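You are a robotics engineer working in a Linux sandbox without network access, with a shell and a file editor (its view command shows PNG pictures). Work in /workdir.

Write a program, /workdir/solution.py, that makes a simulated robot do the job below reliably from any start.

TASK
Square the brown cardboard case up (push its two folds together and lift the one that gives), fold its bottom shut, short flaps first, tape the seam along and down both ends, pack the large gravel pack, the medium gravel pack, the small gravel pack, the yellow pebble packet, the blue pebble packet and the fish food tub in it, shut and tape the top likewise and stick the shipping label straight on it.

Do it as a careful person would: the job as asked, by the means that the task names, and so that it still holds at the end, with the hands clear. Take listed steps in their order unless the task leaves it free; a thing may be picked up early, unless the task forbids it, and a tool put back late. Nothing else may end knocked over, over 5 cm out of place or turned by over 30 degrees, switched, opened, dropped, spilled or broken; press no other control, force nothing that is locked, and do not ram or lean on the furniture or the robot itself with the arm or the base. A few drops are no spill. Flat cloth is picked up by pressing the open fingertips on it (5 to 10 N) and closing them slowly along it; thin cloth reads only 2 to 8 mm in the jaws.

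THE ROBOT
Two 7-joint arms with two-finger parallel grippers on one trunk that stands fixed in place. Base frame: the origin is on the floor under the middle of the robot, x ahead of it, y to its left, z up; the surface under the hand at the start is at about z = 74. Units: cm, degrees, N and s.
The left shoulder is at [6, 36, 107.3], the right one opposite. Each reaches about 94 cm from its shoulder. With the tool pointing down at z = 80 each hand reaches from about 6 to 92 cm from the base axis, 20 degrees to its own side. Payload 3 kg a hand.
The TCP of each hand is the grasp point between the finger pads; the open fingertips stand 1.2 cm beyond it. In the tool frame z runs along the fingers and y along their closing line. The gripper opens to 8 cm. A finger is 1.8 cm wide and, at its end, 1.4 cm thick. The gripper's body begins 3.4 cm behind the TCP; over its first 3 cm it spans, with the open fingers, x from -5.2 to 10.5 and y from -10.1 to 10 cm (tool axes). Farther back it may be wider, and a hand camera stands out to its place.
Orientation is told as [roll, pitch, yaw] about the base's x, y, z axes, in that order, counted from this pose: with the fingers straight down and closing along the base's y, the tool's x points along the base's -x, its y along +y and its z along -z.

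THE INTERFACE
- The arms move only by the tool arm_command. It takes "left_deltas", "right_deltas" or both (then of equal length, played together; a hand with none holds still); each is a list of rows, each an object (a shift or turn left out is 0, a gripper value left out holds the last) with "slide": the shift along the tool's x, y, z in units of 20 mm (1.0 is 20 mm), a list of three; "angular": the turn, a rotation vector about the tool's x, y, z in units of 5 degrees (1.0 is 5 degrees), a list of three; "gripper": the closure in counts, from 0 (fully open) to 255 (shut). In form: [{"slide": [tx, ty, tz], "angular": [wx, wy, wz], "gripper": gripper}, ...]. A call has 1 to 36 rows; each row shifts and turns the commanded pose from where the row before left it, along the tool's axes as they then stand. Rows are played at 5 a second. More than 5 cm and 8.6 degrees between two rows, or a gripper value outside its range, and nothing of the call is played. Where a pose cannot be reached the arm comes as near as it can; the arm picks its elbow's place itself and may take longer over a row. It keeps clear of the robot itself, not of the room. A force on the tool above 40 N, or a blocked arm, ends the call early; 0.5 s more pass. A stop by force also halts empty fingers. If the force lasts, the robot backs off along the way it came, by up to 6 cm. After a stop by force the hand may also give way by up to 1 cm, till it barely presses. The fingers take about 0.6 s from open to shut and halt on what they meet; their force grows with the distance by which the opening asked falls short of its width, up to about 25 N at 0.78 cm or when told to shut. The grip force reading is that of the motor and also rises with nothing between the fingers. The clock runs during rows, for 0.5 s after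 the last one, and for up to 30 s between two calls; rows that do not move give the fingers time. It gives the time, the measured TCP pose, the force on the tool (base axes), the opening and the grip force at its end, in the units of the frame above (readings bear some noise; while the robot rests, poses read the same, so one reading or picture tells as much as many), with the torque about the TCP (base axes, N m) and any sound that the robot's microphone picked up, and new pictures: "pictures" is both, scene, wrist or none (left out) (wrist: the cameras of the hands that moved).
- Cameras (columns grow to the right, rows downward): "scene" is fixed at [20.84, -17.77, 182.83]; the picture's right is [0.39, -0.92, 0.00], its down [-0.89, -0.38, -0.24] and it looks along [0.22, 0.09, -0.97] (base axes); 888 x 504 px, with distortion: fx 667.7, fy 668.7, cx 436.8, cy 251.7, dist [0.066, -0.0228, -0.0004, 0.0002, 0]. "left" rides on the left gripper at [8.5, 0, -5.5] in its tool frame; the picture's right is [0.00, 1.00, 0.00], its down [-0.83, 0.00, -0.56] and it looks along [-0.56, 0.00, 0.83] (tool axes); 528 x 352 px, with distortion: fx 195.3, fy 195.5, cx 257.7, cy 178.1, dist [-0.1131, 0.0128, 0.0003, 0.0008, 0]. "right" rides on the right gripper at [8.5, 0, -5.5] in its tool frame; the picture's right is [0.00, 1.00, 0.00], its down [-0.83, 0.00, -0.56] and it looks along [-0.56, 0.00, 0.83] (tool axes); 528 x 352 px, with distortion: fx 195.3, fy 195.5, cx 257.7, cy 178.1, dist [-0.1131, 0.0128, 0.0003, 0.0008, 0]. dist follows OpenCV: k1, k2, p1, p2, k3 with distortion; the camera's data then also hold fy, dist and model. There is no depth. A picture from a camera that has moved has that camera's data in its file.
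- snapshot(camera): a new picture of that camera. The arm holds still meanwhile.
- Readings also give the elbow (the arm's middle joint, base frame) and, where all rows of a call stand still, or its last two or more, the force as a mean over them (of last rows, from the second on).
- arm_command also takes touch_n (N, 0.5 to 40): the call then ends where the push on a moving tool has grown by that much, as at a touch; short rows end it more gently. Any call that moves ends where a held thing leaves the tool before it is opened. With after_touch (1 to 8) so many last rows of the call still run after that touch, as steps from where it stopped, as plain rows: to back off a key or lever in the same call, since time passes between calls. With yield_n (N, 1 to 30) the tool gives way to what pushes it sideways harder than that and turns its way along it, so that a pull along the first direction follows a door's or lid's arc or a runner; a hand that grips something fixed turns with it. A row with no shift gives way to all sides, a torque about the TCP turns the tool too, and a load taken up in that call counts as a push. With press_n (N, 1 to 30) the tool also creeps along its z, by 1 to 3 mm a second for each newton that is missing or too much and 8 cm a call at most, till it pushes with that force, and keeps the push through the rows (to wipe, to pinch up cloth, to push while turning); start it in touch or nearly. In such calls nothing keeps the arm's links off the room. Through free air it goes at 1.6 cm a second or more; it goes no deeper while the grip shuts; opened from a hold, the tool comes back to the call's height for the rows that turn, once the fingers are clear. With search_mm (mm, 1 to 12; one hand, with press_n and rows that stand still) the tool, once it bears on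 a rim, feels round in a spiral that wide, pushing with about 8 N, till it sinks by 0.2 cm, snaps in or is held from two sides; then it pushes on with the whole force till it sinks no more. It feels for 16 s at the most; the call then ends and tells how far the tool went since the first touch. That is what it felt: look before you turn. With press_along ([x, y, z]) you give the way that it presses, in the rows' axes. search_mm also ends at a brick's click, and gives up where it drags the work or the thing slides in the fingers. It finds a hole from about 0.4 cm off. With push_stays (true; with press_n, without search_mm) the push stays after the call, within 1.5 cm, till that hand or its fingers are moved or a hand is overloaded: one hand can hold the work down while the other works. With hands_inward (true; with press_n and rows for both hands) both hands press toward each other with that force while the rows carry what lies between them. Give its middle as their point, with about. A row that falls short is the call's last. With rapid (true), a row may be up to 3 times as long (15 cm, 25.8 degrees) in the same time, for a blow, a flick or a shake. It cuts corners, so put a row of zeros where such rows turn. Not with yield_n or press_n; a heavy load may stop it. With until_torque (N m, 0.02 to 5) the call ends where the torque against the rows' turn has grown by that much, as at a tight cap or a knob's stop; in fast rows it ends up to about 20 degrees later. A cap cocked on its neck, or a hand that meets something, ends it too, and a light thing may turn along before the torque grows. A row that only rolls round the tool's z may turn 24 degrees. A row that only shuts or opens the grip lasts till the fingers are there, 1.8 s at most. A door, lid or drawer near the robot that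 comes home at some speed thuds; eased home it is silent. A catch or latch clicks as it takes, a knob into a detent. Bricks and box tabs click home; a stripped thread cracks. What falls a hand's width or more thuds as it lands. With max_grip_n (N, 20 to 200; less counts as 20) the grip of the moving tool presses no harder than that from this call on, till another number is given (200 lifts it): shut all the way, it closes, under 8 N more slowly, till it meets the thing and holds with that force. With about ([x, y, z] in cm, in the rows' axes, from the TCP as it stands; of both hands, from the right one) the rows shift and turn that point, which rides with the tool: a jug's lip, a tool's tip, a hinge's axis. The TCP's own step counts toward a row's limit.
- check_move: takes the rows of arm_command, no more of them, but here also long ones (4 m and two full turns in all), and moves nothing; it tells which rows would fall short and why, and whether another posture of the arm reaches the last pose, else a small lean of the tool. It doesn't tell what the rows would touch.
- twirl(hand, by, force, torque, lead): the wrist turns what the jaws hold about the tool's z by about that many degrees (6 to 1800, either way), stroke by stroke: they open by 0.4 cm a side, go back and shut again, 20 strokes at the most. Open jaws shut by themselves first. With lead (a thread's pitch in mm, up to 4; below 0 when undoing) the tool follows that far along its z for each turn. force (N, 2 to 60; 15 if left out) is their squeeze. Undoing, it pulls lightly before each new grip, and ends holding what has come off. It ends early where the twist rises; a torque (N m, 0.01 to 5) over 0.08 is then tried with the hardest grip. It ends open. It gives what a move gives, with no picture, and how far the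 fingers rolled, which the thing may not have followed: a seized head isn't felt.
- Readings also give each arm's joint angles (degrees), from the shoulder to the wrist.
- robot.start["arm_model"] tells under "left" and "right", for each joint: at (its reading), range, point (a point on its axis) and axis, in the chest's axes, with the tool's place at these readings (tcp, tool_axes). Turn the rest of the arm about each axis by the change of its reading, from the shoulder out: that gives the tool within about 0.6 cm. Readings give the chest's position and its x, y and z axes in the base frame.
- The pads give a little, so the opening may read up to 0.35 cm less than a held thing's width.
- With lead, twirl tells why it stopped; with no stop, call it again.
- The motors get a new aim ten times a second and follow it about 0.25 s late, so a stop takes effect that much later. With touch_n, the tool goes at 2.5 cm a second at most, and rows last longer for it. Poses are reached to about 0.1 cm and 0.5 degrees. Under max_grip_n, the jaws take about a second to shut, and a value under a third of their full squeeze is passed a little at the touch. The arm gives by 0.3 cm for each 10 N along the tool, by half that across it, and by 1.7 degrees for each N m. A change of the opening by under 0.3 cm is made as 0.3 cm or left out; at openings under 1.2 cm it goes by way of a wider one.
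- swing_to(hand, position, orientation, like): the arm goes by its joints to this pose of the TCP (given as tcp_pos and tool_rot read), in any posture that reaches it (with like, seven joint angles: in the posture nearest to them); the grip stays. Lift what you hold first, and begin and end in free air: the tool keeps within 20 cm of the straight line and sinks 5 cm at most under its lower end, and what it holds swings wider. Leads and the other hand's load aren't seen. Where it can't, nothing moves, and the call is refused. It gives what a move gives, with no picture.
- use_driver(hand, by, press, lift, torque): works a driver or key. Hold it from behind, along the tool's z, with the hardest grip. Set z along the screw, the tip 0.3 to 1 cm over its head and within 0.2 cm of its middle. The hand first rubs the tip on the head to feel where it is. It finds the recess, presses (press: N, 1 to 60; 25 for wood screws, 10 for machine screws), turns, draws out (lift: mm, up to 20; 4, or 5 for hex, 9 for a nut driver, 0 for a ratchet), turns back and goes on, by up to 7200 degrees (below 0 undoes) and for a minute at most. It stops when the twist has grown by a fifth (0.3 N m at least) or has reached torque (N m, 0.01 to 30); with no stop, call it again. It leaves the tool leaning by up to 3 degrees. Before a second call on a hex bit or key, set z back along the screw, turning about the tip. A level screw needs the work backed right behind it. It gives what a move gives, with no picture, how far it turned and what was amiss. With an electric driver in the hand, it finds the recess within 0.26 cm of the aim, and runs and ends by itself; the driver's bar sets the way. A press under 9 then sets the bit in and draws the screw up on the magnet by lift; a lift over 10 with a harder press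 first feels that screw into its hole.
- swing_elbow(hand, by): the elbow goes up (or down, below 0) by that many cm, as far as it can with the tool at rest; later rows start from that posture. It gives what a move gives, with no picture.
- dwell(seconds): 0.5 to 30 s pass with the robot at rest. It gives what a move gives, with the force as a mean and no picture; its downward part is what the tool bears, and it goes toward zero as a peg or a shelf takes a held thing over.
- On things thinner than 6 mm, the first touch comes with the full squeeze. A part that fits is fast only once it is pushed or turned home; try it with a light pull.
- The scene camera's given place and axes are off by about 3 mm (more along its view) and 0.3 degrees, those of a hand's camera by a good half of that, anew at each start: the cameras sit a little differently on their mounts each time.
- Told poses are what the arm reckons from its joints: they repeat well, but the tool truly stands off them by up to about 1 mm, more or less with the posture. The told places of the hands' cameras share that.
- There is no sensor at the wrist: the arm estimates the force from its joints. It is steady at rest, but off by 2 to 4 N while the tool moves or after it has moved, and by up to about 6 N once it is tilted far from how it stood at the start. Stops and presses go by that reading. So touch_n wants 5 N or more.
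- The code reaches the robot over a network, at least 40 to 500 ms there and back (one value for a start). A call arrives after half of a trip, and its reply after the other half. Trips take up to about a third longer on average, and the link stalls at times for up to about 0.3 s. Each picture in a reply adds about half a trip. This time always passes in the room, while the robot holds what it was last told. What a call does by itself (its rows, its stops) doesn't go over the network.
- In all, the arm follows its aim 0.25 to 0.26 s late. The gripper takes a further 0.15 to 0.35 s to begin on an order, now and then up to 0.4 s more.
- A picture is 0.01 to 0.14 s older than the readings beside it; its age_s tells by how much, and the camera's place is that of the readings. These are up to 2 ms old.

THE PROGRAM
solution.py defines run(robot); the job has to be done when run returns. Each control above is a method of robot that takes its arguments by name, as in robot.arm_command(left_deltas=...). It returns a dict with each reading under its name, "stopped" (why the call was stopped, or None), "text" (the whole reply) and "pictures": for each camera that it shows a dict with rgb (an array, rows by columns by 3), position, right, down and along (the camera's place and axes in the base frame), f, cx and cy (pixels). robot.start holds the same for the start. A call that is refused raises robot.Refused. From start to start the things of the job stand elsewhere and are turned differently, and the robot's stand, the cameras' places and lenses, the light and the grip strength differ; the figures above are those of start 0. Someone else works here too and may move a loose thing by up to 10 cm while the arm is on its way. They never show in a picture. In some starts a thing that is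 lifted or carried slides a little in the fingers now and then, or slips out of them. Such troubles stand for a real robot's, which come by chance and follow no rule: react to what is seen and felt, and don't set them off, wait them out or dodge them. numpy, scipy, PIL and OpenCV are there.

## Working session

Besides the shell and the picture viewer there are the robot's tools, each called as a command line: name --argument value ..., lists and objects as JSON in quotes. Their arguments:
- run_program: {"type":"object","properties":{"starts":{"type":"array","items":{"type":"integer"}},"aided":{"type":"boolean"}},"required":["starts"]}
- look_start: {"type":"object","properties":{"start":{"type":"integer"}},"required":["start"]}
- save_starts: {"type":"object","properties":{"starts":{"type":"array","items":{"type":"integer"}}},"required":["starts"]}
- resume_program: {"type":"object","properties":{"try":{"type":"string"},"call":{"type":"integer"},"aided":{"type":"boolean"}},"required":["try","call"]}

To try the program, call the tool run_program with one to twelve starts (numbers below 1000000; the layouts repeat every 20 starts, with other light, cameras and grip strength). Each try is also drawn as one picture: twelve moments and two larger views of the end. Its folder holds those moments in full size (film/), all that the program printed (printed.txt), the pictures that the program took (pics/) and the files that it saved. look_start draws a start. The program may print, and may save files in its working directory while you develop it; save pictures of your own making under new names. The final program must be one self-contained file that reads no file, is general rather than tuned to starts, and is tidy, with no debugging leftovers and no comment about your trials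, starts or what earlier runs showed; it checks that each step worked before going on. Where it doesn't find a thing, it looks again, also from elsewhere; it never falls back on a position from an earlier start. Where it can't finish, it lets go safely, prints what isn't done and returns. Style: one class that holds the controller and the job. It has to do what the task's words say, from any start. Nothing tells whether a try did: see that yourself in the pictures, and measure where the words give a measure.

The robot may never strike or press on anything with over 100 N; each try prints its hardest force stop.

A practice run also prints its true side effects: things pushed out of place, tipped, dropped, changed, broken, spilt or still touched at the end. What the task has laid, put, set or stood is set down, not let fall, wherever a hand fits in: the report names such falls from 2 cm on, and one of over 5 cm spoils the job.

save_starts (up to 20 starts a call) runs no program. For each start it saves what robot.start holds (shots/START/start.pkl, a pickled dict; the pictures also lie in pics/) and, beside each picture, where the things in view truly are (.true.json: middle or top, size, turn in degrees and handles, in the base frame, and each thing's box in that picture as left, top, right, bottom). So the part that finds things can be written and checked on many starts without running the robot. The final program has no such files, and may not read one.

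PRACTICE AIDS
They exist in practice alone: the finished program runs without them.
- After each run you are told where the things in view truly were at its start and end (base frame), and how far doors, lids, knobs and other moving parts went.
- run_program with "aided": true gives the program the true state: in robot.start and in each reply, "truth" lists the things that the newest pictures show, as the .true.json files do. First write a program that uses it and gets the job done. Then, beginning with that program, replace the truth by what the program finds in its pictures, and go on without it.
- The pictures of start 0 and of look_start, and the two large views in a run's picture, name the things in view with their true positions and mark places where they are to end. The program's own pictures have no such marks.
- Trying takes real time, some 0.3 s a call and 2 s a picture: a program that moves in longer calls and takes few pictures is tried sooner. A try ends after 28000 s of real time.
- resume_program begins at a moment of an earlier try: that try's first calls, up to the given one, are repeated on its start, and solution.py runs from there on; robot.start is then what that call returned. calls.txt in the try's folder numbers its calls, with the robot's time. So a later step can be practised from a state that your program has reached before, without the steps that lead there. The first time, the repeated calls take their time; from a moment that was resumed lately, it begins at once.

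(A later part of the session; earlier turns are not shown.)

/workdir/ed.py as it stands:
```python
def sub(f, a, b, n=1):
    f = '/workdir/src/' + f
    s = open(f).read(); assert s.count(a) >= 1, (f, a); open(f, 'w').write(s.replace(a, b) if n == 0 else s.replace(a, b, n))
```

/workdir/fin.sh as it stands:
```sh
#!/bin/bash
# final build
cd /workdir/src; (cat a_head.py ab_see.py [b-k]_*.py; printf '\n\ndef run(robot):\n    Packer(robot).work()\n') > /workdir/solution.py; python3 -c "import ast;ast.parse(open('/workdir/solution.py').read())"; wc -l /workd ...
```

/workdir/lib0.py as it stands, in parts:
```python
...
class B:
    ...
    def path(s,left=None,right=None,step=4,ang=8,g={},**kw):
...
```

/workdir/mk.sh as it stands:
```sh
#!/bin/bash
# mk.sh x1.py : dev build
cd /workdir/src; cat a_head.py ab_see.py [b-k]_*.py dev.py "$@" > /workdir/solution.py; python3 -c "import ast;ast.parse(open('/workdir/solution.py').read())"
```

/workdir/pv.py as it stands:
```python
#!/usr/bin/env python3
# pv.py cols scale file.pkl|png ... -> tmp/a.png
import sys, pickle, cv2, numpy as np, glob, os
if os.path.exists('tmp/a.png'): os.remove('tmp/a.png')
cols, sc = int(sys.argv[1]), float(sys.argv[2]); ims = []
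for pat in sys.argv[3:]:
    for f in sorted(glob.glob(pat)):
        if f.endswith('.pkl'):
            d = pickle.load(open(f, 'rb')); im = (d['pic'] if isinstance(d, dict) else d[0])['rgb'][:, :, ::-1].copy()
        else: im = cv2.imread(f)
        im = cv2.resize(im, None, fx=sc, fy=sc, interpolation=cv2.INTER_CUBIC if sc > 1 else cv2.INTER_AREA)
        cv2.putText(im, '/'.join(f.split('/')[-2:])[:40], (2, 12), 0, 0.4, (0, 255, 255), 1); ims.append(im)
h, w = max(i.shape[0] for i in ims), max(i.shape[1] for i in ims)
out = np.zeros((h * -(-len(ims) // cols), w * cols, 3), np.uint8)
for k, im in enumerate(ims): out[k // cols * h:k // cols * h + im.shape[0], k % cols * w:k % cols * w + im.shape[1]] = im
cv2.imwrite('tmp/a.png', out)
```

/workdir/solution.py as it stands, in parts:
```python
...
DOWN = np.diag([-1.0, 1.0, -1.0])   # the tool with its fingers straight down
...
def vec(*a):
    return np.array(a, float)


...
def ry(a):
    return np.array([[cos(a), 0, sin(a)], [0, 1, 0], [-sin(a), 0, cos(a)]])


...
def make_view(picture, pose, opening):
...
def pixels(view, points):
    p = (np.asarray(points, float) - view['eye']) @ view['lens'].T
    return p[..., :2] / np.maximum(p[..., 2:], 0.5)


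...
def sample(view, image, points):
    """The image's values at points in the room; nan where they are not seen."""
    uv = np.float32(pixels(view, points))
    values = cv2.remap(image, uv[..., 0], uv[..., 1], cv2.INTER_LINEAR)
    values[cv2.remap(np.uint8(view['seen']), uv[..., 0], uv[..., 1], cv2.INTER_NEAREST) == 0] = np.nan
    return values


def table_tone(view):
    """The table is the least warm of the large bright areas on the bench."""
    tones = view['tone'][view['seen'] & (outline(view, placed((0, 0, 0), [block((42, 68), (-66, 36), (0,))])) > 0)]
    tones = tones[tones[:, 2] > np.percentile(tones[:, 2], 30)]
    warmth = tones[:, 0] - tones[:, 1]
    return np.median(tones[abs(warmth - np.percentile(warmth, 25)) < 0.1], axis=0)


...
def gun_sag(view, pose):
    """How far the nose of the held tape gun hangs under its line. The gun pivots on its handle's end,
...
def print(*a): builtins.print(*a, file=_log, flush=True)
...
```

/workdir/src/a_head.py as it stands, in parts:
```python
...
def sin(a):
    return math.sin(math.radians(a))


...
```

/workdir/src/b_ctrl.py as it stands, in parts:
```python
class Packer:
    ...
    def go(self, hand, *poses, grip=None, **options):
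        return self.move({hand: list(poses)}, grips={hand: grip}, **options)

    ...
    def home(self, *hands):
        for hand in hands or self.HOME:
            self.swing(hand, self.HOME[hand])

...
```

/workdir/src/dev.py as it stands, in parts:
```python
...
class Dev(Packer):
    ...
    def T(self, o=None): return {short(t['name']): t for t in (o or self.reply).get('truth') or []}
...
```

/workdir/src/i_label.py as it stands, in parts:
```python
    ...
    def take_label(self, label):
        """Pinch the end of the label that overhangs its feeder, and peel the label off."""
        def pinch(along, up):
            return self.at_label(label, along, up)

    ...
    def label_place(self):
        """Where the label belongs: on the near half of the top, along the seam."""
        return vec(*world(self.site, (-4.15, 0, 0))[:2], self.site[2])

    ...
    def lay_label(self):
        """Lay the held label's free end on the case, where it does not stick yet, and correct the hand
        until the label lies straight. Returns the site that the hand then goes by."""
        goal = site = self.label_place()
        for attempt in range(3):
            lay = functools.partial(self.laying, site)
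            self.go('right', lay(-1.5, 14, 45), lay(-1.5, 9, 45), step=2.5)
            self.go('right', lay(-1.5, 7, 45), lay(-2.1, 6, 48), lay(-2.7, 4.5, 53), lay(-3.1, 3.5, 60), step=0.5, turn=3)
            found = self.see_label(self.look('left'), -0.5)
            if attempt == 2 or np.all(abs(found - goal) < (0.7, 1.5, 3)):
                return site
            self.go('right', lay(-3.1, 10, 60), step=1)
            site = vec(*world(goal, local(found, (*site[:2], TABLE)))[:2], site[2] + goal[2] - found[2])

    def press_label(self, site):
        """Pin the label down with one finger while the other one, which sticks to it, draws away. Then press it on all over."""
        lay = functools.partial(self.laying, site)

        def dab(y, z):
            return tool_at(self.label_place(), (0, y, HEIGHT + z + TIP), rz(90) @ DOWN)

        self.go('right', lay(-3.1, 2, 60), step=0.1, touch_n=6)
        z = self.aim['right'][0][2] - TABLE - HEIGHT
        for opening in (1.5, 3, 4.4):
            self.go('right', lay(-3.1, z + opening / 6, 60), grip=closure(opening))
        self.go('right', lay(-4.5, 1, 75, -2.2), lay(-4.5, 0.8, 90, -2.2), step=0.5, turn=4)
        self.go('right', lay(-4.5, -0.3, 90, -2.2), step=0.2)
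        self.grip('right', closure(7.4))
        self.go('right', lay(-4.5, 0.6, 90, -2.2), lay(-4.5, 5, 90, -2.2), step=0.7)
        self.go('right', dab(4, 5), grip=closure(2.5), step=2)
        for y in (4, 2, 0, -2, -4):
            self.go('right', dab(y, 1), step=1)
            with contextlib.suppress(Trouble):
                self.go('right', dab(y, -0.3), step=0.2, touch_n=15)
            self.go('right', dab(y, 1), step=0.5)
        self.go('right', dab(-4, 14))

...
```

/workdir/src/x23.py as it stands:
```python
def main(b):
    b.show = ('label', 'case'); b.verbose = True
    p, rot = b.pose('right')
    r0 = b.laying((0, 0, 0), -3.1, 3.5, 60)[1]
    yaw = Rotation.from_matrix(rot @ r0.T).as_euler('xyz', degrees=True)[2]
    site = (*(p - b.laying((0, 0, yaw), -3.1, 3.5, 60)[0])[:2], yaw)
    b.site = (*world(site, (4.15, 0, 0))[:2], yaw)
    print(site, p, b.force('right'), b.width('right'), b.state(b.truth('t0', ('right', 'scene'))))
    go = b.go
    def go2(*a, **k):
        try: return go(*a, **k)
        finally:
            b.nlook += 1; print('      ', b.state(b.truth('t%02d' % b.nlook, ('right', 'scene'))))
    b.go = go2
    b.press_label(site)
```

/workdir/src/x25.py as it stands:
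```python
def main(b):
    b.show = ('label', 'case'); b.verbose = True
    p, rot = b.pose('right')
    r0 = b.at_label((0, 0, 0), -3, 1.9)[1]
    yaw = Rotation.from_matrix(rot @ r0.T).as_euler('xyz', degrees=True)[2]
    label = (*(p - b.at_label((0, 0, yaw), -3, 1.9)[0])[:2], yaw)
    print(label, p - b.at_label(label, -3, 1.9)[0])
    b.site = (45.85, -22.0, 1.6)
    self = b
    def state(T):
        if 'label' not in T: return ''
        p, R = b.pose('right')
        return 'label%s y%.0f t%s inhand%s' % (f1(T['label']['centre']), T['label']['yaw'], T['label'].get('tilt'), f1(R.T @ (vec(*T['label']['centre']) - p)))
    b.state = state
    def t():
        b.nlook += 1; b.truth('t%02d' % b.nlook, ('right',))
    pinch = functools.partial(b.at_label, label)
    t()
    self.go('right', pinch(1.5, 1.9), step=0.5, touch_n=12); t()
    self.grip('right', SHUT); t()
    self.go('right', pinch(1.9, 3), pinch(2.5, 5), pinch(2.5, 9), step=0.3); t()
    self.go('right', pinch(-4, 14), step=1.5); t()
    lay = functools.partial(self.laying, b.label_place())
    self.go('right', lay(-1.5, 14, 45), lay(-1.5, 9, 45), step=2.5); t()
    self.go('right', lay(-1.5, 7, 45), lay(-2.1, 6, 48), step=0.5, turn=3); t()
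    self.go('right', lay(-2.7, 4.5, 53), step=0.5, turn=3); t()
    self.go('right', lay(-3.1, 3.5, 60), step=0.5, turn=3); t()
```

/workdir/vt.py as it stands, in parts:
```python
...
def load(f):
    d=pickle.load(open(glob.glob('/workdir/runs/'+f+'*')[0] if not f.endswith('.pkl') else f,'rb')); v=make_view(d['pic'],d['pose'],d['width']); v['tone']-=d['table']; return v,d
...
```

```bash
cd /workdir; cat runs/132_start234/log.txt | cut -c1-160
```

```text
(np.float64(64.35134326308022), np.float64(-44.36738284779571), np.float64(-2.699650932909081)) [ 0.    0.   -0.03]
  truth t01 t=977 label(64.8 -44.0 81.5) y-91 t0 inhand(0.4 4.5 7.2)
main:1666 R(61.0 -44.2 83.4) F(-6 2 -1) w4.05 label(64.8 -44.0 81.6) y-91 t0 inhand(0.4 1.4 4.0) 
  truth t02 t=980 label(64.8 -44.0 81.6) y-91 t0 inhand(0.4 1.4 4.0)
main:1667 R(61.2 -44.2 83.7) F(0 2 6) w0.14 label(65.6 -44.0 83.4) y-91 t37 inhand(0.4 2.8 3.3) 
  truth t03 t=982 label(65.6 -44.0 83.4) y-91 t37 inhand(0.4 2.8 3.3)
main:1668 R(62.2 -44.3 90.5) F(-1 2 -2) label(65.7 -43.9 86.4) y-92 t51 inhand(0.5 -0.4 5.3) 
  truth t04 t=987 label(65.7 -43.9 86.4) y-92 t51 inhand(0.5 -0.4 5.3)
main:1669 R(55.6 -43.9 95.4) F(0 3 -1) label(59.1 -43.6 91.4) y-92 t52 inhand(0.5 -0.4 5.3) 
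  truth t05 t=989 label(59.1 -43.7 91.4) y-92 t52 inhand(0.4 -0.4 5.3)
main:1671 R(41.7 -23.6 93.4) F(-1 1 -2) label(41.2 -20.1 89.3) y3 t51 inhand(0.4 -0.4 5.4) 
  truth t06 t=993 label(41.2 -20.1 89.3) y3 t50 inhand(0.4 -0.4 5.4)
main:1672 R(41.8 -24.3 90.4) F(-2 2 -1) label(41.2 -20.1 87.1) y3 t36 inhand(0.4 0.9 5.3) 
  truth t07 t=995 label(41.2 -20.1 87.1) y3 t35 inhand(0.4 0.9 5.3)
main:1673 R(41.8 -24.9 89.0) F(-2 1 -1) label(41.3 -20.5 86.4) y3 t24 inhand(0.4 2.0 4.7) 
  truth t08 t=996 label(41.2 -20.5 86.4) y3 t24 inhand(0.5 2.0 4.7)
main:1674 R(41.8 -25.1 87.8) F(-2 4 0) label(41.2 -20.8 85.8) y3 t3 inhand(0.4 2.7 3.9) 
  truth t09 t=998 label(41.2 -20.8 85.8) y3 t3 inhand(0.4 2.7 3.9)
confirm 
```

```bash
cd /workdir; grep -h ' label(' runs/1[01]*/log.txt runs/09*/log.txt | grep -o 'label([^)]*)  *err([^)]*) q[0-9.]*' | head -60; ls runs/*/v*take_labe*_right.pkl | wc -l; cat lv.py | head -30
```

```text
label(65.9 -45.3 -1.0)  err(-0.6 -0.3 -1.0) q0.41
label(71.0 -44.9 -2.5)  err(-0.5 0.1 -2.5) q0.30
label(81.2 -45.0 -0.6)  err(-0.3 -0.0 -0.6) q0.43
label(66.3 -50.1 -0.9)  err(-0.6 -0.1 -0.9) q0.47
label(71.4 -44.9 -0.1)  err(-0.6 -0.2 -1.1) q0.48
label(81.3 -45.0 -0.2)  err(-0.2 -0.0 -0.2) q0.58
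label(69.4 -44.9 -1.1)  err(-0.1 -0.1 -1.1) q0.54
label(66.3 -55.2 -0.4)  err(-0.2 -0.2 -0.4) q0.49
label(66.1 -44.9 -0.1)  err(-0.4 0.1 -0.1) q0.39
label(63.0 -45.0 -0.9)  err(-0.4 -0.1 -1.9) q0.47
label(64.7 -44.1 -2.2)  err(-0.1 -0.1 -1.2) q0.47
label(64.5 -44.1 -0.7)  err(-0.3 -0.1 0.3) q0.47
label(61.1 -45.1 -0.7)  err(-0.4 -0.1 -0.7) q0.51
label(61.2 -45.1 0.5)  err(-0.3 -0.1 0.5) q0.57
label(61.3 -45.1 0.0)  err(-0.2 -0.1 0.0) q0.58
label(61.1 -45.1 0.3)  err(-0.4 -0.1 0.3) q0.53
label(63.5 -49.6 0.2)  err(-0.1 -0.3 -1.8) q0.42
label(71.0 -45.1 -1.3)  err(-0.5 -0.1 -1.3) q0.47
label(66.6 -50.2 0.3)  err(-0.3 -0.2 0.3) q0.56
label(61.0 -55.0 -0.3)  err(-0.5 -0.0 -0.3) q0.56
label(61.1 -45.0 -0.6)  err(-0.4 -0.0 -0.6) q0.44
label(70.9 -45.0 -0.6)  err(-0.6 -0.0 -0.6) q0.49
label(76.3 -50.5 -1.3)  err(-0.2 -0.5 -1.3) q0.45
label(81.2 -45.1 -1.1)  err(-0.3 -0.1 -1.1) q0.44
label(83.0 -44.6 6.5)  err(-0.2 -0.2 -0.5) q0.50
label(63.1 -45.0 -0.0)  err(-0.3 -0.1 -1.0) q0.47
label(64.5 -44.0 -1.3)  err(-0.3 0.0 -0.3) q0.54
label(61.0 -55.2 -0.9)  err(-0.5 -0.2 -0.9) q0.50
label(81.2 -45.3 -0.1)  err(-0.3 -0.3 -0.1) q0.58
label(81.1 -45.3 -1.1)  err(-0.4 -0.3 -1.1) q0.52
label(74.4 -44.9 -0.5)  err(-0.1 -0.0 -1.5) q0.48
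label(75.9 -50.3 -1.2)  err(-0.6 -0.3 -1.2) q0.48
29
import cv2,numpy as np,glob,sys
r=sorted(glob.glob('/workdir/runs/*'))[-1]; ims=[]
for p in sys.argv[1].split(','):
    for f in sorted(glob.glob(r+'/'+p+'.png')):
        im=cv2.imread(f)[60:300,130:400].copy(); cv2.putText(im,f.split('/')[-1][:-4],(3,14),0,.5,(0,255,255),1); ims.append(im)
n=6
while len(ims)%n: ims.append(ims[0]*0)
cv2.imwrite('/workdir/tmp/a.png',np.vstack([np.hstack(ims[i:i+n]) for i in range(0,len(ims),n)]))
```

```bash
cd /workdir; cat > tmp/e1.py <<'E'
from ed import sub
sub('i_label.py', "pinch(1.5, 1.9), step=0.5", "pinch(2.2, 1.9), step=0.5")
sub('i_label.py', "pinch(1.9, 3), pinch(2.5, 5), pinch(2.5, 9)", "pinch(2.6, 3), pinch(3.2, 5), pinch(3.2, 9)")
E
python3 -c "exec(open('tmp/e1.py').read())"; python3 - <<'E'
s=open('/workdir/src/x25.py').read()
i=s.index("    t()\n    self.go")
s=s[:i]+'''    go = b.go
    def go2(*a, **k):
        try: return go(*a, **k)
        finally:
            if b.nlook < 13: t()
    b.go = go2
    b.table = {}
    b.confirm = lambda *a: None
    b.see_label = lambda *a: b.label_place()
    b.look = lambda *a: None
    b.take_label(label)
    site = b.lay_label()
    b.home('left')
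    b.press_label(site); t()
'''
open('/workdir/src/x25.py','w').write(s)
E
./mk.sh x25.py
```

```text
(no output)
```

resume_program --try "132_start234" --call 489 --aided true

```text
start 234: the program ran to its end; ended at 1044 s after 49 calls; force stops 0; side effects: none; picture: runs/133_start234/film.png
truly, at the start (base frame, cm): brown cardboard case middle [42.0, -8.1, 74.1], turned -83.0 degrees; large gravel pack middle [31.4, 13.4, 76.3], turned -93.0 degrees; brown cardboard case inside top [37.6, -8.6, 82.3], turned -83.0 degrees; medium gravel pack middle [39.7, 13.2, 76.0], turned -90.0 degrees; small gravel pack middle [48.0, 13.1, 75.8], turned -87.0 degrees; yellow pebble packet middle [31.6, 24.1, 75.7], turned -89.0 degrees; blue pebble packet middle [39.9, 23.9, 75.7], turned -94.0 degrees; fish food tub middle [48.2, 23.8, 76.3], turned -91.0 degrees; shipping label middle [64.8, -44.0, 81.5], turned -91.0 degrees; brown cardboard case back top flap middle [52.9, -22.9, 75.0], turned to 0.0 degrees (shut 90.0, open 0.0); brown cardboard case back wall middle [43.9, -24.0, 75.0], turned to 178.0 degrees (shut 90.0, open 0.0); order tray middle [39.8, 17.7, 74.6], turned -91.0 degrees; brown cardboard case back bottom flap middle [34.9, -25.0, 75.0], turned to 0.0 degrees (shut 90.0, open 0.0); label feeder middle [68.3, -44.1, 77.7], turned -91.0 degrees; cardboard case leaflet middle [76.3, -12.1, 87.3], turned -91.0 degrees; brown cardboard case front top flap middle [51.0, -7.0, 74.1], turned to 0.0 degrees (shut 90.0, open 0.0)
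truly, at the end (base frame, cm): brown cardboard case middle [54.0, -21.3, 79.1], turned -89.0 degrees; shipping label middle [41.4, -22.3, 84.3], turned 2.0 degrees; brown cardboard case back top flap middle [41.8, -22.0, 84.1], turned to 90.2 degrees (shut 90.0, open 0.0); brown cardboard case right top flap middle [45.9, -29.8, 83.8], turned to 89.9 degrees (shut 90.0, open 0.0); brown cardboard case front top flap middle [50.0, -21.4, 84.2], turned to 89.7 degrees (shut 90.0, open 0.0); brown cardboard case left top flap middle [45.8, -13.6, 83.8], turned to 89.9 degrees (shut 90.0, open 0.0); brown cardboard case back wall middle [37.7, -22.0, 79.1], turned to 91.7 degrees (shut 90.0, open 0.0); brown cardboard case right wall middle [46.1, -33.8, 79.1], turned to 88.3 degrees (shut 90.0, open 0.0); brown cardboard case left wall middle [45.6, -9.5, 79.1], turned to 88.3 degrees (shut 90.0, open 0.0); label feeder middle [68.3, -44.1, 77.7], turned -91.0 degrees; blue tape gun middle [44.2, -59.2, 76.9], turned 9.0 degrees; cardboard case leaflet middle [76.3, -12.1, 87.3], turned -91.0 degrees; order tray middle [39.8, 17.7, 74.6], turned -91.0 degrees
truly, parts that move: brown cardboard case back top flap turns from 90 (shut) to 0 (open) degrees: 0 at the start, 0 to 90.2 on the way, 90.2 at the end; brown cardboard case back wall turns from 90 (shut) to 0 (open) degrees: 178 at the start, 91.7 to 178 on the way, 91.7 at the end; brown cardboard case back bottom flap turns from 90 (shut) to 0 (open) degrees: 0 at the start, 0 to 0 on the way, 0 at the end; brown cardboard case front top flap turns from 90 (shut) to 0 (open) degrees: 0 at the start, 0 to 89.7 on the way, 89.7 at the end; brown cardboard case right wall turns from 90 (shut) to 0 (open) degrees: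 88.3 at the start, 88.3 to 88.3 on the way, 88.3 at the end; brown cardboard case right top flap turns from 90 (shut) to 0 (open) degrees: 89.9 at the start, 89.9 to 89.9 on the way, 89.9 at the end; brown cardboard case left top flap turns from 90 (shut) to 0 (open) degrees: 89.9 at the start, 89.9 to 89.9 on the way, 89.9 at the end; brown cardboard case left wall turns from 90 (shut) to 0 (open) degrees: 88.3 at the start, 88.3 to 88.3 on the way, 88.3 at the end
```

```bash
cd /workdir; grep -v '^  truth' runs/133_start234/log.txt | cut -c1-130 | head -40; python3 - <<'E'
import pickle,cv2,numpy as np,glob
ims=[]
for f in sorted(glob.glob('runs/133_start234/t*_right.pkl'))[1:]:
    p=pickle.load(open(f,'rb'))[0]['rgb'][:,:,::-1]
    im=p[110:330,120:420].copy()
    cv2.putText(im,f[-13:-10],(2,14),0,0.5,(0,255,255),1); ims.append(im)
while len(ims)%5: ims.append(ims[0]*0)
cv2.imwrite('tmp/a.png',np.vstack([np.hstack(ims[i:i+5]) for i in range(0,len(ims),5)]))
E
```

```text
(np.float64(64.35134326308022), np.float64(-44.37738284779571), np.float64(-2.699650932909081)) [ 0.    0.   -0.02]
go2:1667 R(56.6 -44.0 83.4) F(0 2 -2) w4.01 label(64.8 -44.0 81.5) y-91 t0 inhand(0.4 4.5 7.2) 
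go2:1667 R(61.7 -44.2 83.4) F(0 2 -1) w4.01 label(64.9 -44.0 81.9) y-91 t2 inhand(0.3 1.2 3.3) 
take_labe:1314 R(61.7 -44.2 83.5) F(-1 2 0) label(65.8 -44.1 82.7) y-92 t1 inhand(0.3 2.3 3.4) 
go2:1667 R(62.8 -44.3 90.4) F(0 1 -2) label(65.5 -44.2 87.1) y-92 t52 inhand(0.2 -0.4 4.3) 
go2:1667 R(55.6 -44.0 95.4) F(0 2 -1) label(58.3 -43.8 92.1) y-92 t53 inhand(0.3 -0.4 4.2) 
go2:1667 R(41.7 -23.7 93.3) F(-1 1 -1) label(41.4 -20.9 90.0) y2 t52 inhand(0.2 -0.4 4.3) 
go2:1667 R(41.7 -25.3 87.9) F(-1 1 -1) label(41.3 -21.6 86.3) y2 t22 inhand(0.3 2.4 3.2) 
go2:1667 L(44.0 2.1 116.0) F(1 -3 -1) label(41.4 -21.6 86.3) y2 t22 inhand(0.2 2.4 3.2) 
go2:1667 L(34.1 20.0 116.0) F(0 -3 -1) label(41.4 -21.6 86.3) y2 t22 inhand(0.2 2.4 3.2) 
go2:1667 R(41.8 -25.3 86.7) F(0 1 -1) label(41.4 -21.5 85.7) y2 t1 inhand(0.2 2.8 2.8) touch
go2:1667 R(41.8 -25.2 86.9) F(0 1 -1) w1.53 label(41.4 -21.7 85.5) y2 t0 inhand(0.3 2.3 2.9) 
go2:1667 R(41.8 -25.2 87.2) F(0 1 -1) w3.03 label(41.4 -22.0 85.3) y2 t0 inhand(0.3 1.8 3.2) 
go2:1667 R(41.8 -25.2 87.4) F(0 1 -1) w4.35 label(41.4 -22.1 85.0) y2 t0 inhand(0.3 1.5 3.6) 
go2:1667 R(41.8 -24.4 86.4) F(0 1 0) w4.35 label(41.4 -22.0 85.2) y2 t0 inhand(0.4 2.4 1.2) 
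go2:1667 R(41.8 -24.4 85.5) F(-2 1 8) w4.35 label(41.4 -22.0 85.2) y2 t0 inhand(0.3 2.4 0.3) 
press_lab:1365 R(41.8 -24.4 85.5) F(-1 1 0) w7.45 label(41.4 -22.3 84.3) y2 t0 inhand(0.3 2.1 1.2) 
go2:1667 R(41.7 -24.3 90.5) F(1 0 0) w7.45 label(41.4 -22.3 84.3) y2 t0 inhand(0.3 2.0 6.2) 
go2:1667 R(41.6 -18.0 90.5) F(0 -1 0) w2.52 label(41.4 -22.3 84.3) y2 t0 inhand(4.2 0.3 6.2) 
go2:1667 R(41.6 -18.0 86.5) F(-1 0 0) w2.52 label(41.4 -22.3 84.3) y2 t0 inhand(4.3 0.3 2.2) 
go2:1667 R(41.6 -18.0 85.6) F(-2 1 9) w2.52 label(41.4 -22.3 84.3) y2 t0 inhand(4.3 0.3 1.3) 
go2:1667 R(41.6 -18.0 86.5) F(0 1 -1) w2.52 label(41.4 -22.3 84.3) y2 t0 inhand(4.3 0.3 2.2) 
go2:1667 R(41.6 -20.1 86.4) F(1 3 0) w2.52 label(41.4 -22.3 84.3) y2 t0 inhand(2.2 0.3 2.1) 
go2:1667 R(41.7 -20.1 85.5) F(-2 1 12) w2.52 label(41.4 -22.3 84.3) y2 t0 inhand(2.2 0.3 1.3) 
go2:1667 R(41.6 -20.1 86.4) F(0 1 -1) w2.52 label(41.4 -22.3 84.3) y2 t0 inhand(2.2 0.3 2.1) 
go2:1667 R(41.7 -22.0 86.5) F(0 2 -1) w2.52 label(41.4 -22.3 84.3) y2 t0 inhand(0.3 0.3 2.2) 
go2:1667 R(41.7 -22.0 85.5) F(-2 0 12) w2.52 label(41.4 -22.3 84.3) y2 t0 inhand(0.3 0.3 1.2) 
go2:1667 R(41.7 -22.0 86.4) F(0 1 -2) w2.52 label(41.4 -22.3 84.3) y2 t0 inhand(0.3 0.3 2.1) 
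go2:1667 R(41.8 -24.1 86.4) F(0 1 0) w2.52 label(41.4 -22.3 84.3) y2 t0 inhand(-1.8 0.3 2.1) 
go2:1667 R(41.8 -24.1 85.5) F(-2 1 12) w2.52 label(41.4 -22.3 84.3) y2 t0 inhand(-1.8 0.3 1.2) 
go2:1667 R(41.8 -24.1 86.4) F(0 2 -1) w2.52 label(41.4 -22.3 84.3) y2 t0 inhand(-1.8 0.3 2.1) 
go2:1667 R(41.8 -26.1 86.4) F(0 1 -1) w2.52 label(41.4 -22.3 84.3) y2 t0 inhand(-3.8 0.3 2.0) 
go2:1667 R(41.8 -26.1 85.5) F(0 1 1) w2.52 label(41.4 -22.3 84.3) y2 t0 inhand(-3.8 0.3 1.2) touch
go2:1667 R(41.8 -26.1 86.5) F(0 1 -1) w2.52 label(41.4 -22.3 84.3) y2 t0 inhand(-3.8 0.3 2.2) 
go2:1667 R(41.8 -26.2 99.5) F(0 0 0) w2.52 label(41.4 -22.3 84.3) y2 t0 inhand(-3.8 0.3 15.2) 
confirm 
```

View /workdir/tmp/a.png

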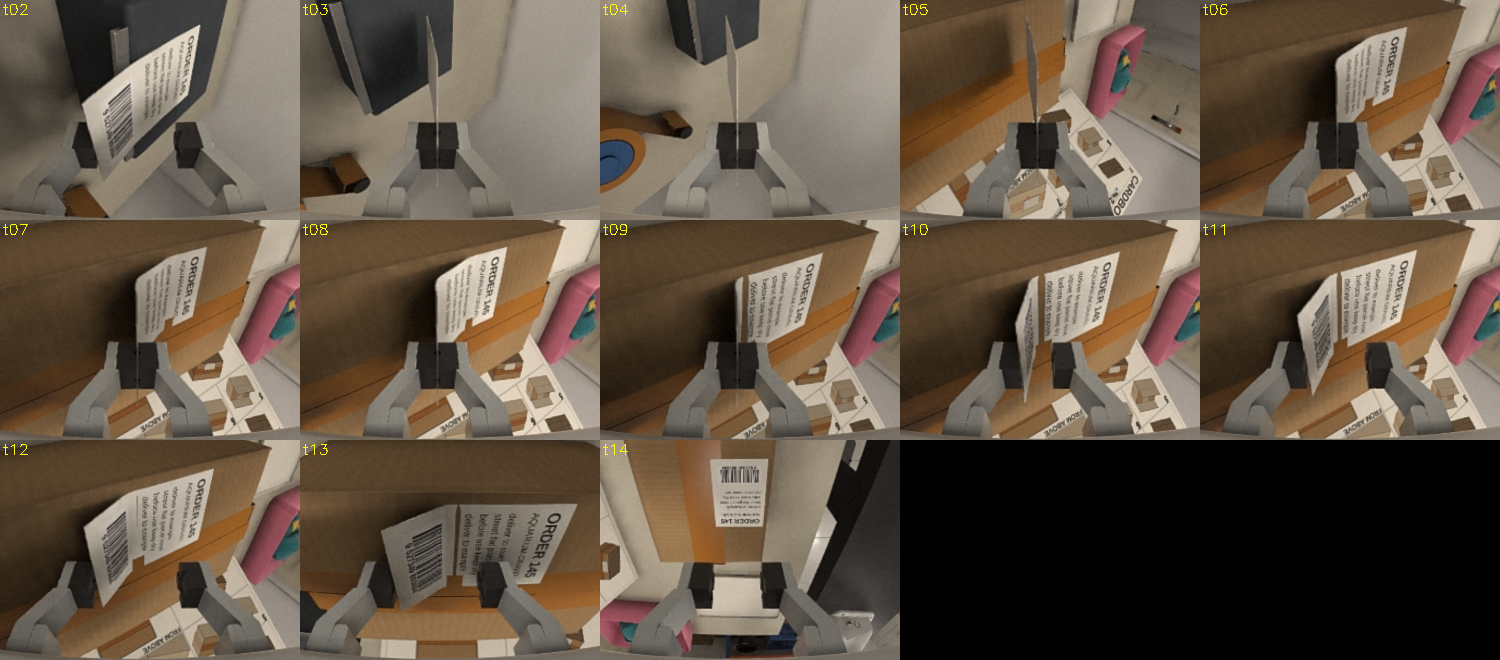

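```bash
cd /workdir; cat > tmp/e1.py <<'E'
from ed import sub
sub('i_label.py', "lay(-2.7, 4.5, 53), lay(-3.1, 3.5, 60)", "lay(-2.7, 4.5, 53), lay(-3.1, 3.2, 60)")
sub('i_label.py', "lay(-3.1, 2, 60), step=0.1", "lay(-3.1, 1.8, 60), step=0.1")
E
python3 -c "exec(open('tmp/e1.py').read())"
cat runs/125_start215/pics/460_right.json; cat runs/125_start215/printed.txt; ls runs/*/v*check_gun*_right.pkl | wc -l; ./pv.py 3 0.9 runs/125_start215/pics/{152,164,460,487,513}_right.png
```

```text
{"position": [47.5, -60.99, 114.77], "right": [-0.0351, 0.818, 0.5741], "down": [0.8102, 0.3597, -0.4629], "along": [-0.5851, 0.4489, -0.6754], "f": 195.3, "cx": 257.7, "cy": 178.1, "fy": 195.5, "dist": [-0.1131, 0.0128, 0.0003, 0.0008, 0], "model": "radial", "age_s": 0.137}Tape: 0.0 cm of the seam are bare, and it runs 7.0 and 6.2 cm down the ends.
Trying again, as the tape gun does not sit right in the fingers.
Trying again, as the tape gun does not sit right in the fingers.
Trying again, as the tape gun does not sit right in the fingers.
Trying again, as the tape gun does not sit right in the fingers.
Trying again, as the tape gun does not sit right in the fingers.
Trying again, as the tape gun does not sit right in the fingers.
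Stopped, as the tape gun does not sit right in the fingers. Not done: shutting and taping the top, sticking on the label.
139
```

View /workdir/tmp/a.png

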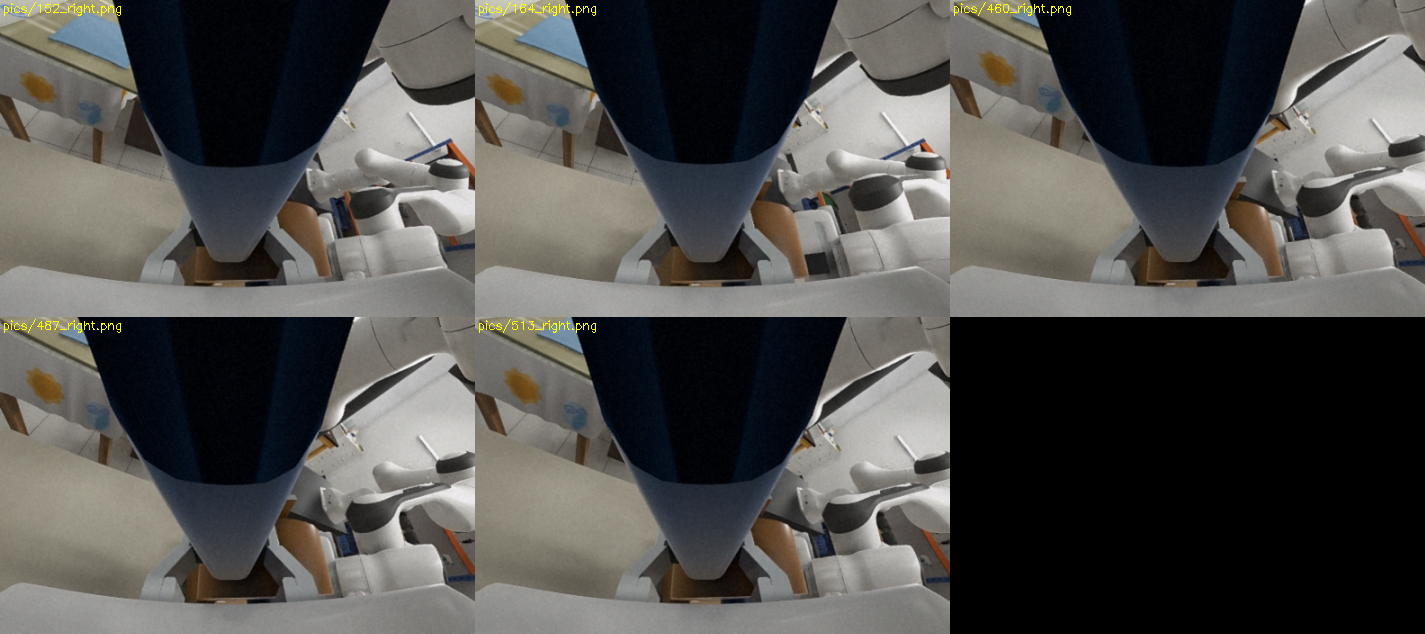

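```bash
cd /workdir; ./fin.sh; cat > tmp/sag.py <<'E'
import sys,json,glob,pickle,cv2,numpy as np
sys.path.insert(0,'/workdir')
import solution as S
from solution import *
Ct=np.column_stack([[0,1,0],[-0.83,0,-0.56],[-0.56,0,0.83]]);u,_,vt=np.linalg.svd(Ct);Ct=u@vt
def load(f):
    p=json.load(open(f[:-4]+'.json')); p['rgb']=cv2.imread(f)[:,:,::-1]
    C=np.column_stack([p['right'],p['down'],p['along']]); R=C@Ct.T
    return p,(np.array(p['position'])-R@vec(8.5,0,-5.5),R)
def views(run):
    fs=sorted(glob.glob(run+'/pics/*_right.png'),key=lambda f:int(f.split('/')[-1].split('_')[0]))
    fs=[f for f in fs if not f.split('/')[-1].startswith('000')]
    p,pose=load(fs[0]); tab=table_tone(make_view(p,pose,8))
    for f in fs:
        p=json.load(open(f[:-4]+'.json'))
        if abs(p['along'][2]+0.675)<0.03 and abs(p['right'][2]-0.574)<0.03:
            p,pose=load(f); v=make_view(p,pose,2.2); v['tone']-=tab; yield f,v,pose,p
dips=np.arange(-8,24,0.2)
def prof(view,pose):
    arc=np.array([ry(d)@vec(13.5,6.3,-3.8)+vec(-10.3,0,1.4) for d in dips])
    P=arc@(pose[1]@DOWN@ry(21)).T+pose[0]
    return sample(view,view['tone'],P[None])[0],pixels(view,P)
if __name__=='__main__':
    np.set_printoptions(precision=2,suppress=True,linewidth=220)
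    ims=[]
    for run in ('runs/125_start215','runs/125_start230'):
        for f,v,pose,p in list(views(run))[:5]:
            t,uv=prof(v,pose); print(f[-20:],gun_sag(v,pose)); print('  w',(t[:,0]-t[:,1])[:90:4]); 
            im=np.uint8(np.clip(np.exp(v['tone'][...,2:]+np.dstack([v['tone'][...,1],0*v['tone'][...,0],v['tone'][...,0]]))*170,0,255)).copy()
            im=cv2.resize(im[210:340,380:490],None,fx=3,fy=3,interpolation=cv2.INTER_CUBIC)
            for q in uv[::10]: cv2.circle(im,(int((q[0]-380+.5)*3),int((q[1]-210+.5)*3)),1,(0,255,0),-1)
            ims.append(im)
    while len(ims)%5: ims.append(ims[0]*0)
    cv2.imwrite('tmp/a.png',np.vstack([np.hstack(ims[i:i+5]) for i in range(0,len(ims),5)]))
E
python3 tmp/sag.py
```

```text
1486 /workdir/solution.py
5/pics/152_right.png -0.3853561773604064
  w [ 0.47  0.44  0.49  0.43  0.44  0.42  0.36  0.29  0.27  0.21  0.13  0.07 -0.1  -0.12 -0.14 -0.09 -0.08 -0.09 -0.09 -0.11 -0.1  -0.1  -0.11]
5/pics/164_right.png -0.28902124160838033
  w [ 0.52  0.5   0.49  0.5   0.48  0.44  0.42  0.36  0.31  0.24  0.15  0.07 -0.04 -0.07 -0.09 -0.06 -0.05 -0.06 -0.08 -0.09 -0.11 -0.08 -0.08]
5/pics/460_right.png -1.4444723923052472
  w [ 0.48  0.47  0.45  0.38  0.36  0.32  0.24  0.16  0.09  0.04 -0.01 -0.03  0.15 -0.06 -0.14 -0.12 -0.12 -0.12 -0.12 -0.12 -0.12 -0.14 -0.12]
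5/pics/487_right.png -1.2520184723674017
  w [ 0.49  0.5   0.44  0.41  0.37  0.32  0.26  0.19  0.12  0.06  0.01  0.03  0.04 -0.1  -0.11 -0.13 -0.12 -0.13 -0.11 -0.12 -0.13 -0.13 -0.11]
5/pics/513_right.png -1.4444723923052472
  w [ 0.51  0.45  0.45  0.39  0.34  0.28  0.21  0.14  0.08  0.03 -0.02 -0.02  0.13 -0.06 -0.11 -0.14 -0.13 -0.12 -0.12 -0.12 -0.13 -0.13 -0.12]
0/pics/166_right.png 1.6368559106965461
  w [ 0.68  0.71  0.73  0.74  0.75  0.75  0.75  0.73  0.7   0.67  0.63  0.56  0.49  0.39  0.28  0.16  0.06 -0.03 -0.08 -0.06 -0.03 -0.05 -0.06]
0/pics/194_right.png 3.4227616193791374e-15
  w [ 0.73  0.75  0.77  0.76  0.74  0.75  0.72  0.7   0.66  0.59  0.47  0.18 -0.03 -0.11 -0.12 -0.16 -0.69 -1.34 -1.56 -1.44 -1.38 -1.43 -1.41]
0/pics/207_right.png 3.4227616193791374e-15
  w [ 0.76  0.78  0.79  0.8   0.78  0.79  0.77  0.75  0.73  0.65  0.55  0.27 -0.1  -0.12 -0.12 -0.19 -0.74 -1.47 -1.48 -1.38 -1.36 -1.67 -1.38]
0/pics/504_right.png -0.3853561773604064
  w [ 0.79  0.79  0.8   0.77  0.76  0.75  0.73  0.71  0.66  0.54  0.17 -0.08 -0.03 -0.01 -0.07 -0.36 -1.1  -1.56 -1.46 -1.58 -1.66 -1.62 -1.45]
0/pics/515_right.png -0.3853561773604064
  w [ 0.8   0.79  0.8   0.8   0.78  0.78  0.76  0.72  0.7   0.59  0.19  0.02  0.02  0.   -0.1  -0.34 -1.19 -1.45 -1.52 -1.55 -1.58 -1.43 -1.45]
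```

View /workdir/tmp/a.png

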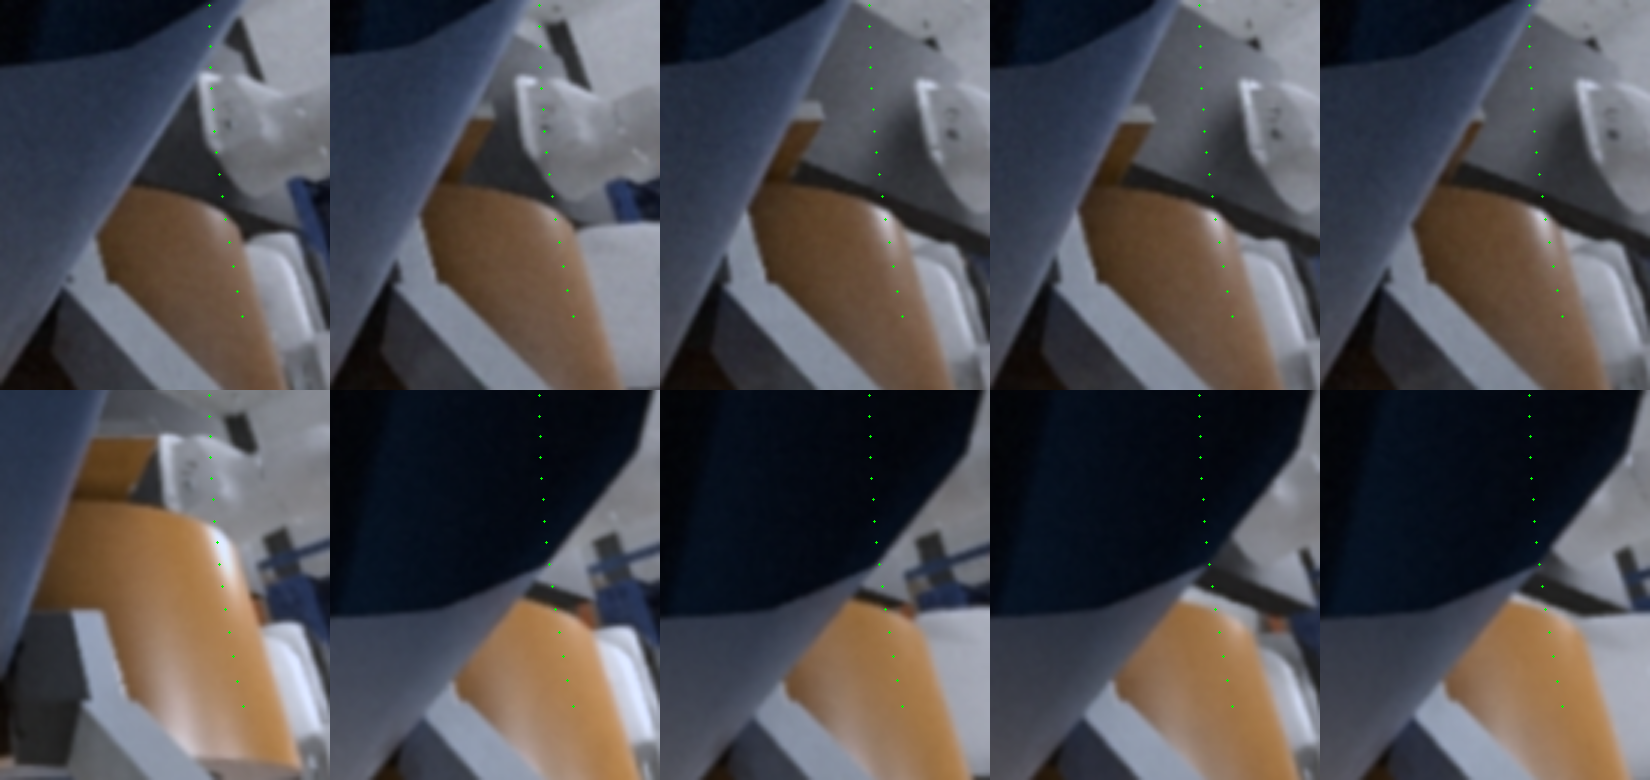

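```bash
cd /workdir; cat > tmp/sag2.py <<'E'
import sys; sys.path.insert(0,'/workdir/tmp')
from sag import *
def new(view,pose,ys=(5.1,5.7,6.3),hi=0.4,lo=0.12):
    dips = np.arange(-8, 24, 0.2)
    arcs = np.array([[ry(dip) @ vec(13.5, y, -3.8) + vec(-10.3, 0, 1.4) for dip in dips] for y in ys])
    tone = sample(view, view['tone'], arcs @ (pose[1] @ DOWN @ ry(21)).T + pose[0])
    warmth = np.nan_to_num(tone[..., 0] - tone[..., 1], nan=-1).max(axis=0)
    warmth[warmth==-1]=0.2
    past = np.flatnonzero((np.maximum.accumulate(warmth) > hi) & (warmth < lo))
    return 27.6 * sin(dips[past[0]] - 1) if len(past) else np.nan
R=[]
for f in sorted(glob.glob('runs/*/v*check_gun*_right.pkl')):
    d=pickle.load(open(f,'rb'))
    if 'gun' not in d['truth']: continue
    v=make_view(d['pic'],d['pose'],d['width']); v['tone']-=d['table']; p,Rr=d['pose']
    c=ry(-21)@DOWN@Rr.T@(vec(*d['truth']['gun']['centre'])-p)
    o=gun_sag(v,d['pose'])
    R.append((c[0],c[1],c[2],np.nan if o is None else o,new(v,d['pose']),new(v,d['pose'],(5.5,5.9,6.3)),new(v,d['pose'],(4.7,5.5,6.3))))
R=np.array(R); np.set_printoptions(precision=2,suppress=True,linewidth=200)
print(np.median(R,axis=0))
t=-(R[:,2]-np.median(R[:,2]))*27.6/13.5
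good=abs(t)<0.8
for k in range(3,7):
    e=(R[:,k]-t)[good]; print(k,np.nanmean(e),np.nanstd(e),np.nanmin(e),np.nanmax(e),np.isnan(e).sum(),good.sum())
print(np.column_stack([t,R])[~good])
A=[]
for run in sorted(glob.glob('runs/12[15]_start*')):
    for f,v,pose,p in views(run):
        o=gun_sag(v,pose); A.append((np.nan if o is None else o,new(v,pose),new(v,pose,(5.5,5.9,6.3)),new(v,pose,(4.7,5.5,6.3))))
        if not abs(A[-1][1])<0.6 or not abs(A[-1][0])<0.6: print(f,np.array(A[-1]))
A=np.array(A); print(len(A),np.nanpercentile(A,[5,50,95],axis=0))
E
python3 tmp/sag2.py
```

```text
[ 3.08  1.73  0.11 -0.19  0.48  0.39  0.58]
3 -0.2107336528073068 0.31291028882408295 -1.0456935412870183 0.762785963170923 0 138
4 0.47754996844731634 0.27032474156018294 -0.4629550964864947 1.1763420327764837 0 138
5 0.3554004072984234 0.25214977836201985 -0.27030048506625226 1.0969765931997695 0 138
6 0.5165463240264732 0.43634896809673074 -0.5592724247190697 3.1225111994508454 0 138
[]
runs/121_start200/pics/169_right.png [0.19 0.77 0.67 0.67]
runs/121_start204/pics/148_right.png [0.   0.67 0.48 0.77]
runs/121_start204/pics/161_right.png [0.1  0.67 0.48 0.77]
runs/121_start204/pics/449_right.png [-0.1   0.67  0.48  0.77]
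runs/121_start204/pics/462_right.png [-0.1   0.67  0.48  0.77]
runs/121_start206/pics/458_right.png [0.   0.67 0.48 0.48]
runs/121_start206/pics/469_right.png [0.   0.67 0.48 0.48]
runs/121_start208/pics/150_right.png [0.39 0.96 0.87 1.06]
runs/121_start208/pics/162_right.png [0.39 1.06 0.87 1.06]
runs/121_start208/pics/455_right.png [0.29 0.87 0.77 0.96]
runs/121_start208/pics/466_right.png [0.29 0.87 0.77 0.96]
runs/121_start213/pics/161_right.png [0.   0.67 0.58 0.77]
runs/121_start213/pics/174_right.png [0.19 0.77 0.58 0.77]
runs/121_start214/pics/190_right.png [0.39 1.16 0.96 1.16]
runs/121_start214/pics/203_right.png [0.39 1.06 0.87 1.16]
runs/121_start214/pics/494_right.png [0.1  0.67 0.48 0.67]
runs/121_start214/pics/505_right.png [0.39 0.96 0.87 0.87]
runs/121_start217/pics/480_right.png [0.58 0.77 0.77 0.67]
runs/125_start203/pics/152_right.png [0.48 1.06 0.96 0.96]
runs/125_start203/pics/165_right.png [0.39 1.06 0.87 0.87]
runs/125_start209/pics/170_right.png [0.87 1.16 1.25 1.25]
runs/125_start209/pics/183_right.png [0.87 1.44 1.35 1.35]
runs/125_start209/pics/476_right.png [0.67 1.25 1.16 1.25]
runs/125_start209/pics/489_right.png [0.67 1.25 1.16 1.25]
runs/125_start215/pics/152_right.png [-0.39  0.96  0.77  1.16]
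runs/125_start215/pics/164_right.png [-0.29  0.96  0.77  1.16]
runs/125_start215/pics/460_right.png [-1.44  1.16  0.96  1.35]
runs/125_start215/pics/487_right.png [-1.25  1.06  0.77  1.16]
runs/125_start215/pics/513_right.png [-1.44  1.06  1.06  1.25]
runs/125_start215/pics/539_right.png [-1.16  1.25  1.16  1.44]
runs/125_start215/pics/565_right.png [-1.44  1.16  0.87  1.25]
runs/125_start215/pics/590_right.png [-1.44  1.06  0.77  1.06]
runs/125_start215/pics/616_right.png [-1.35  1.16  0.96  1.35]
runs/125_start219/pics/165_right.png [0.   0.87 0.67 0.96]
runs/125_start219/pics/176_right.png [-0.1   0.77  0.48  0.96]
runs/125_start219/pics/468_right.png [-0.67  0.77  0.67  0.87]
runs/125_start219/pics/478_right.png [0.   0.77 0.58 0.87]
runs/125_start230/pics/166_right.png [1.64 4.22 3.84 4.41]
runs/125_start232/pics/476_right.png [-0.77 -0.1  -0.19  0.  ]
runs/125_start234/pics/166_right.png [0.1  0.77 0.67 0.67]
runs/125_start234/pics/178_right.png [0.   0.87 0.58 0.58]
99 [[-1.26 -0.1  -0.02 -0.01]
 [ 0.    0.48  0.48  0.48]
 [ 0.59  1.17  1.16  1.26]]
```

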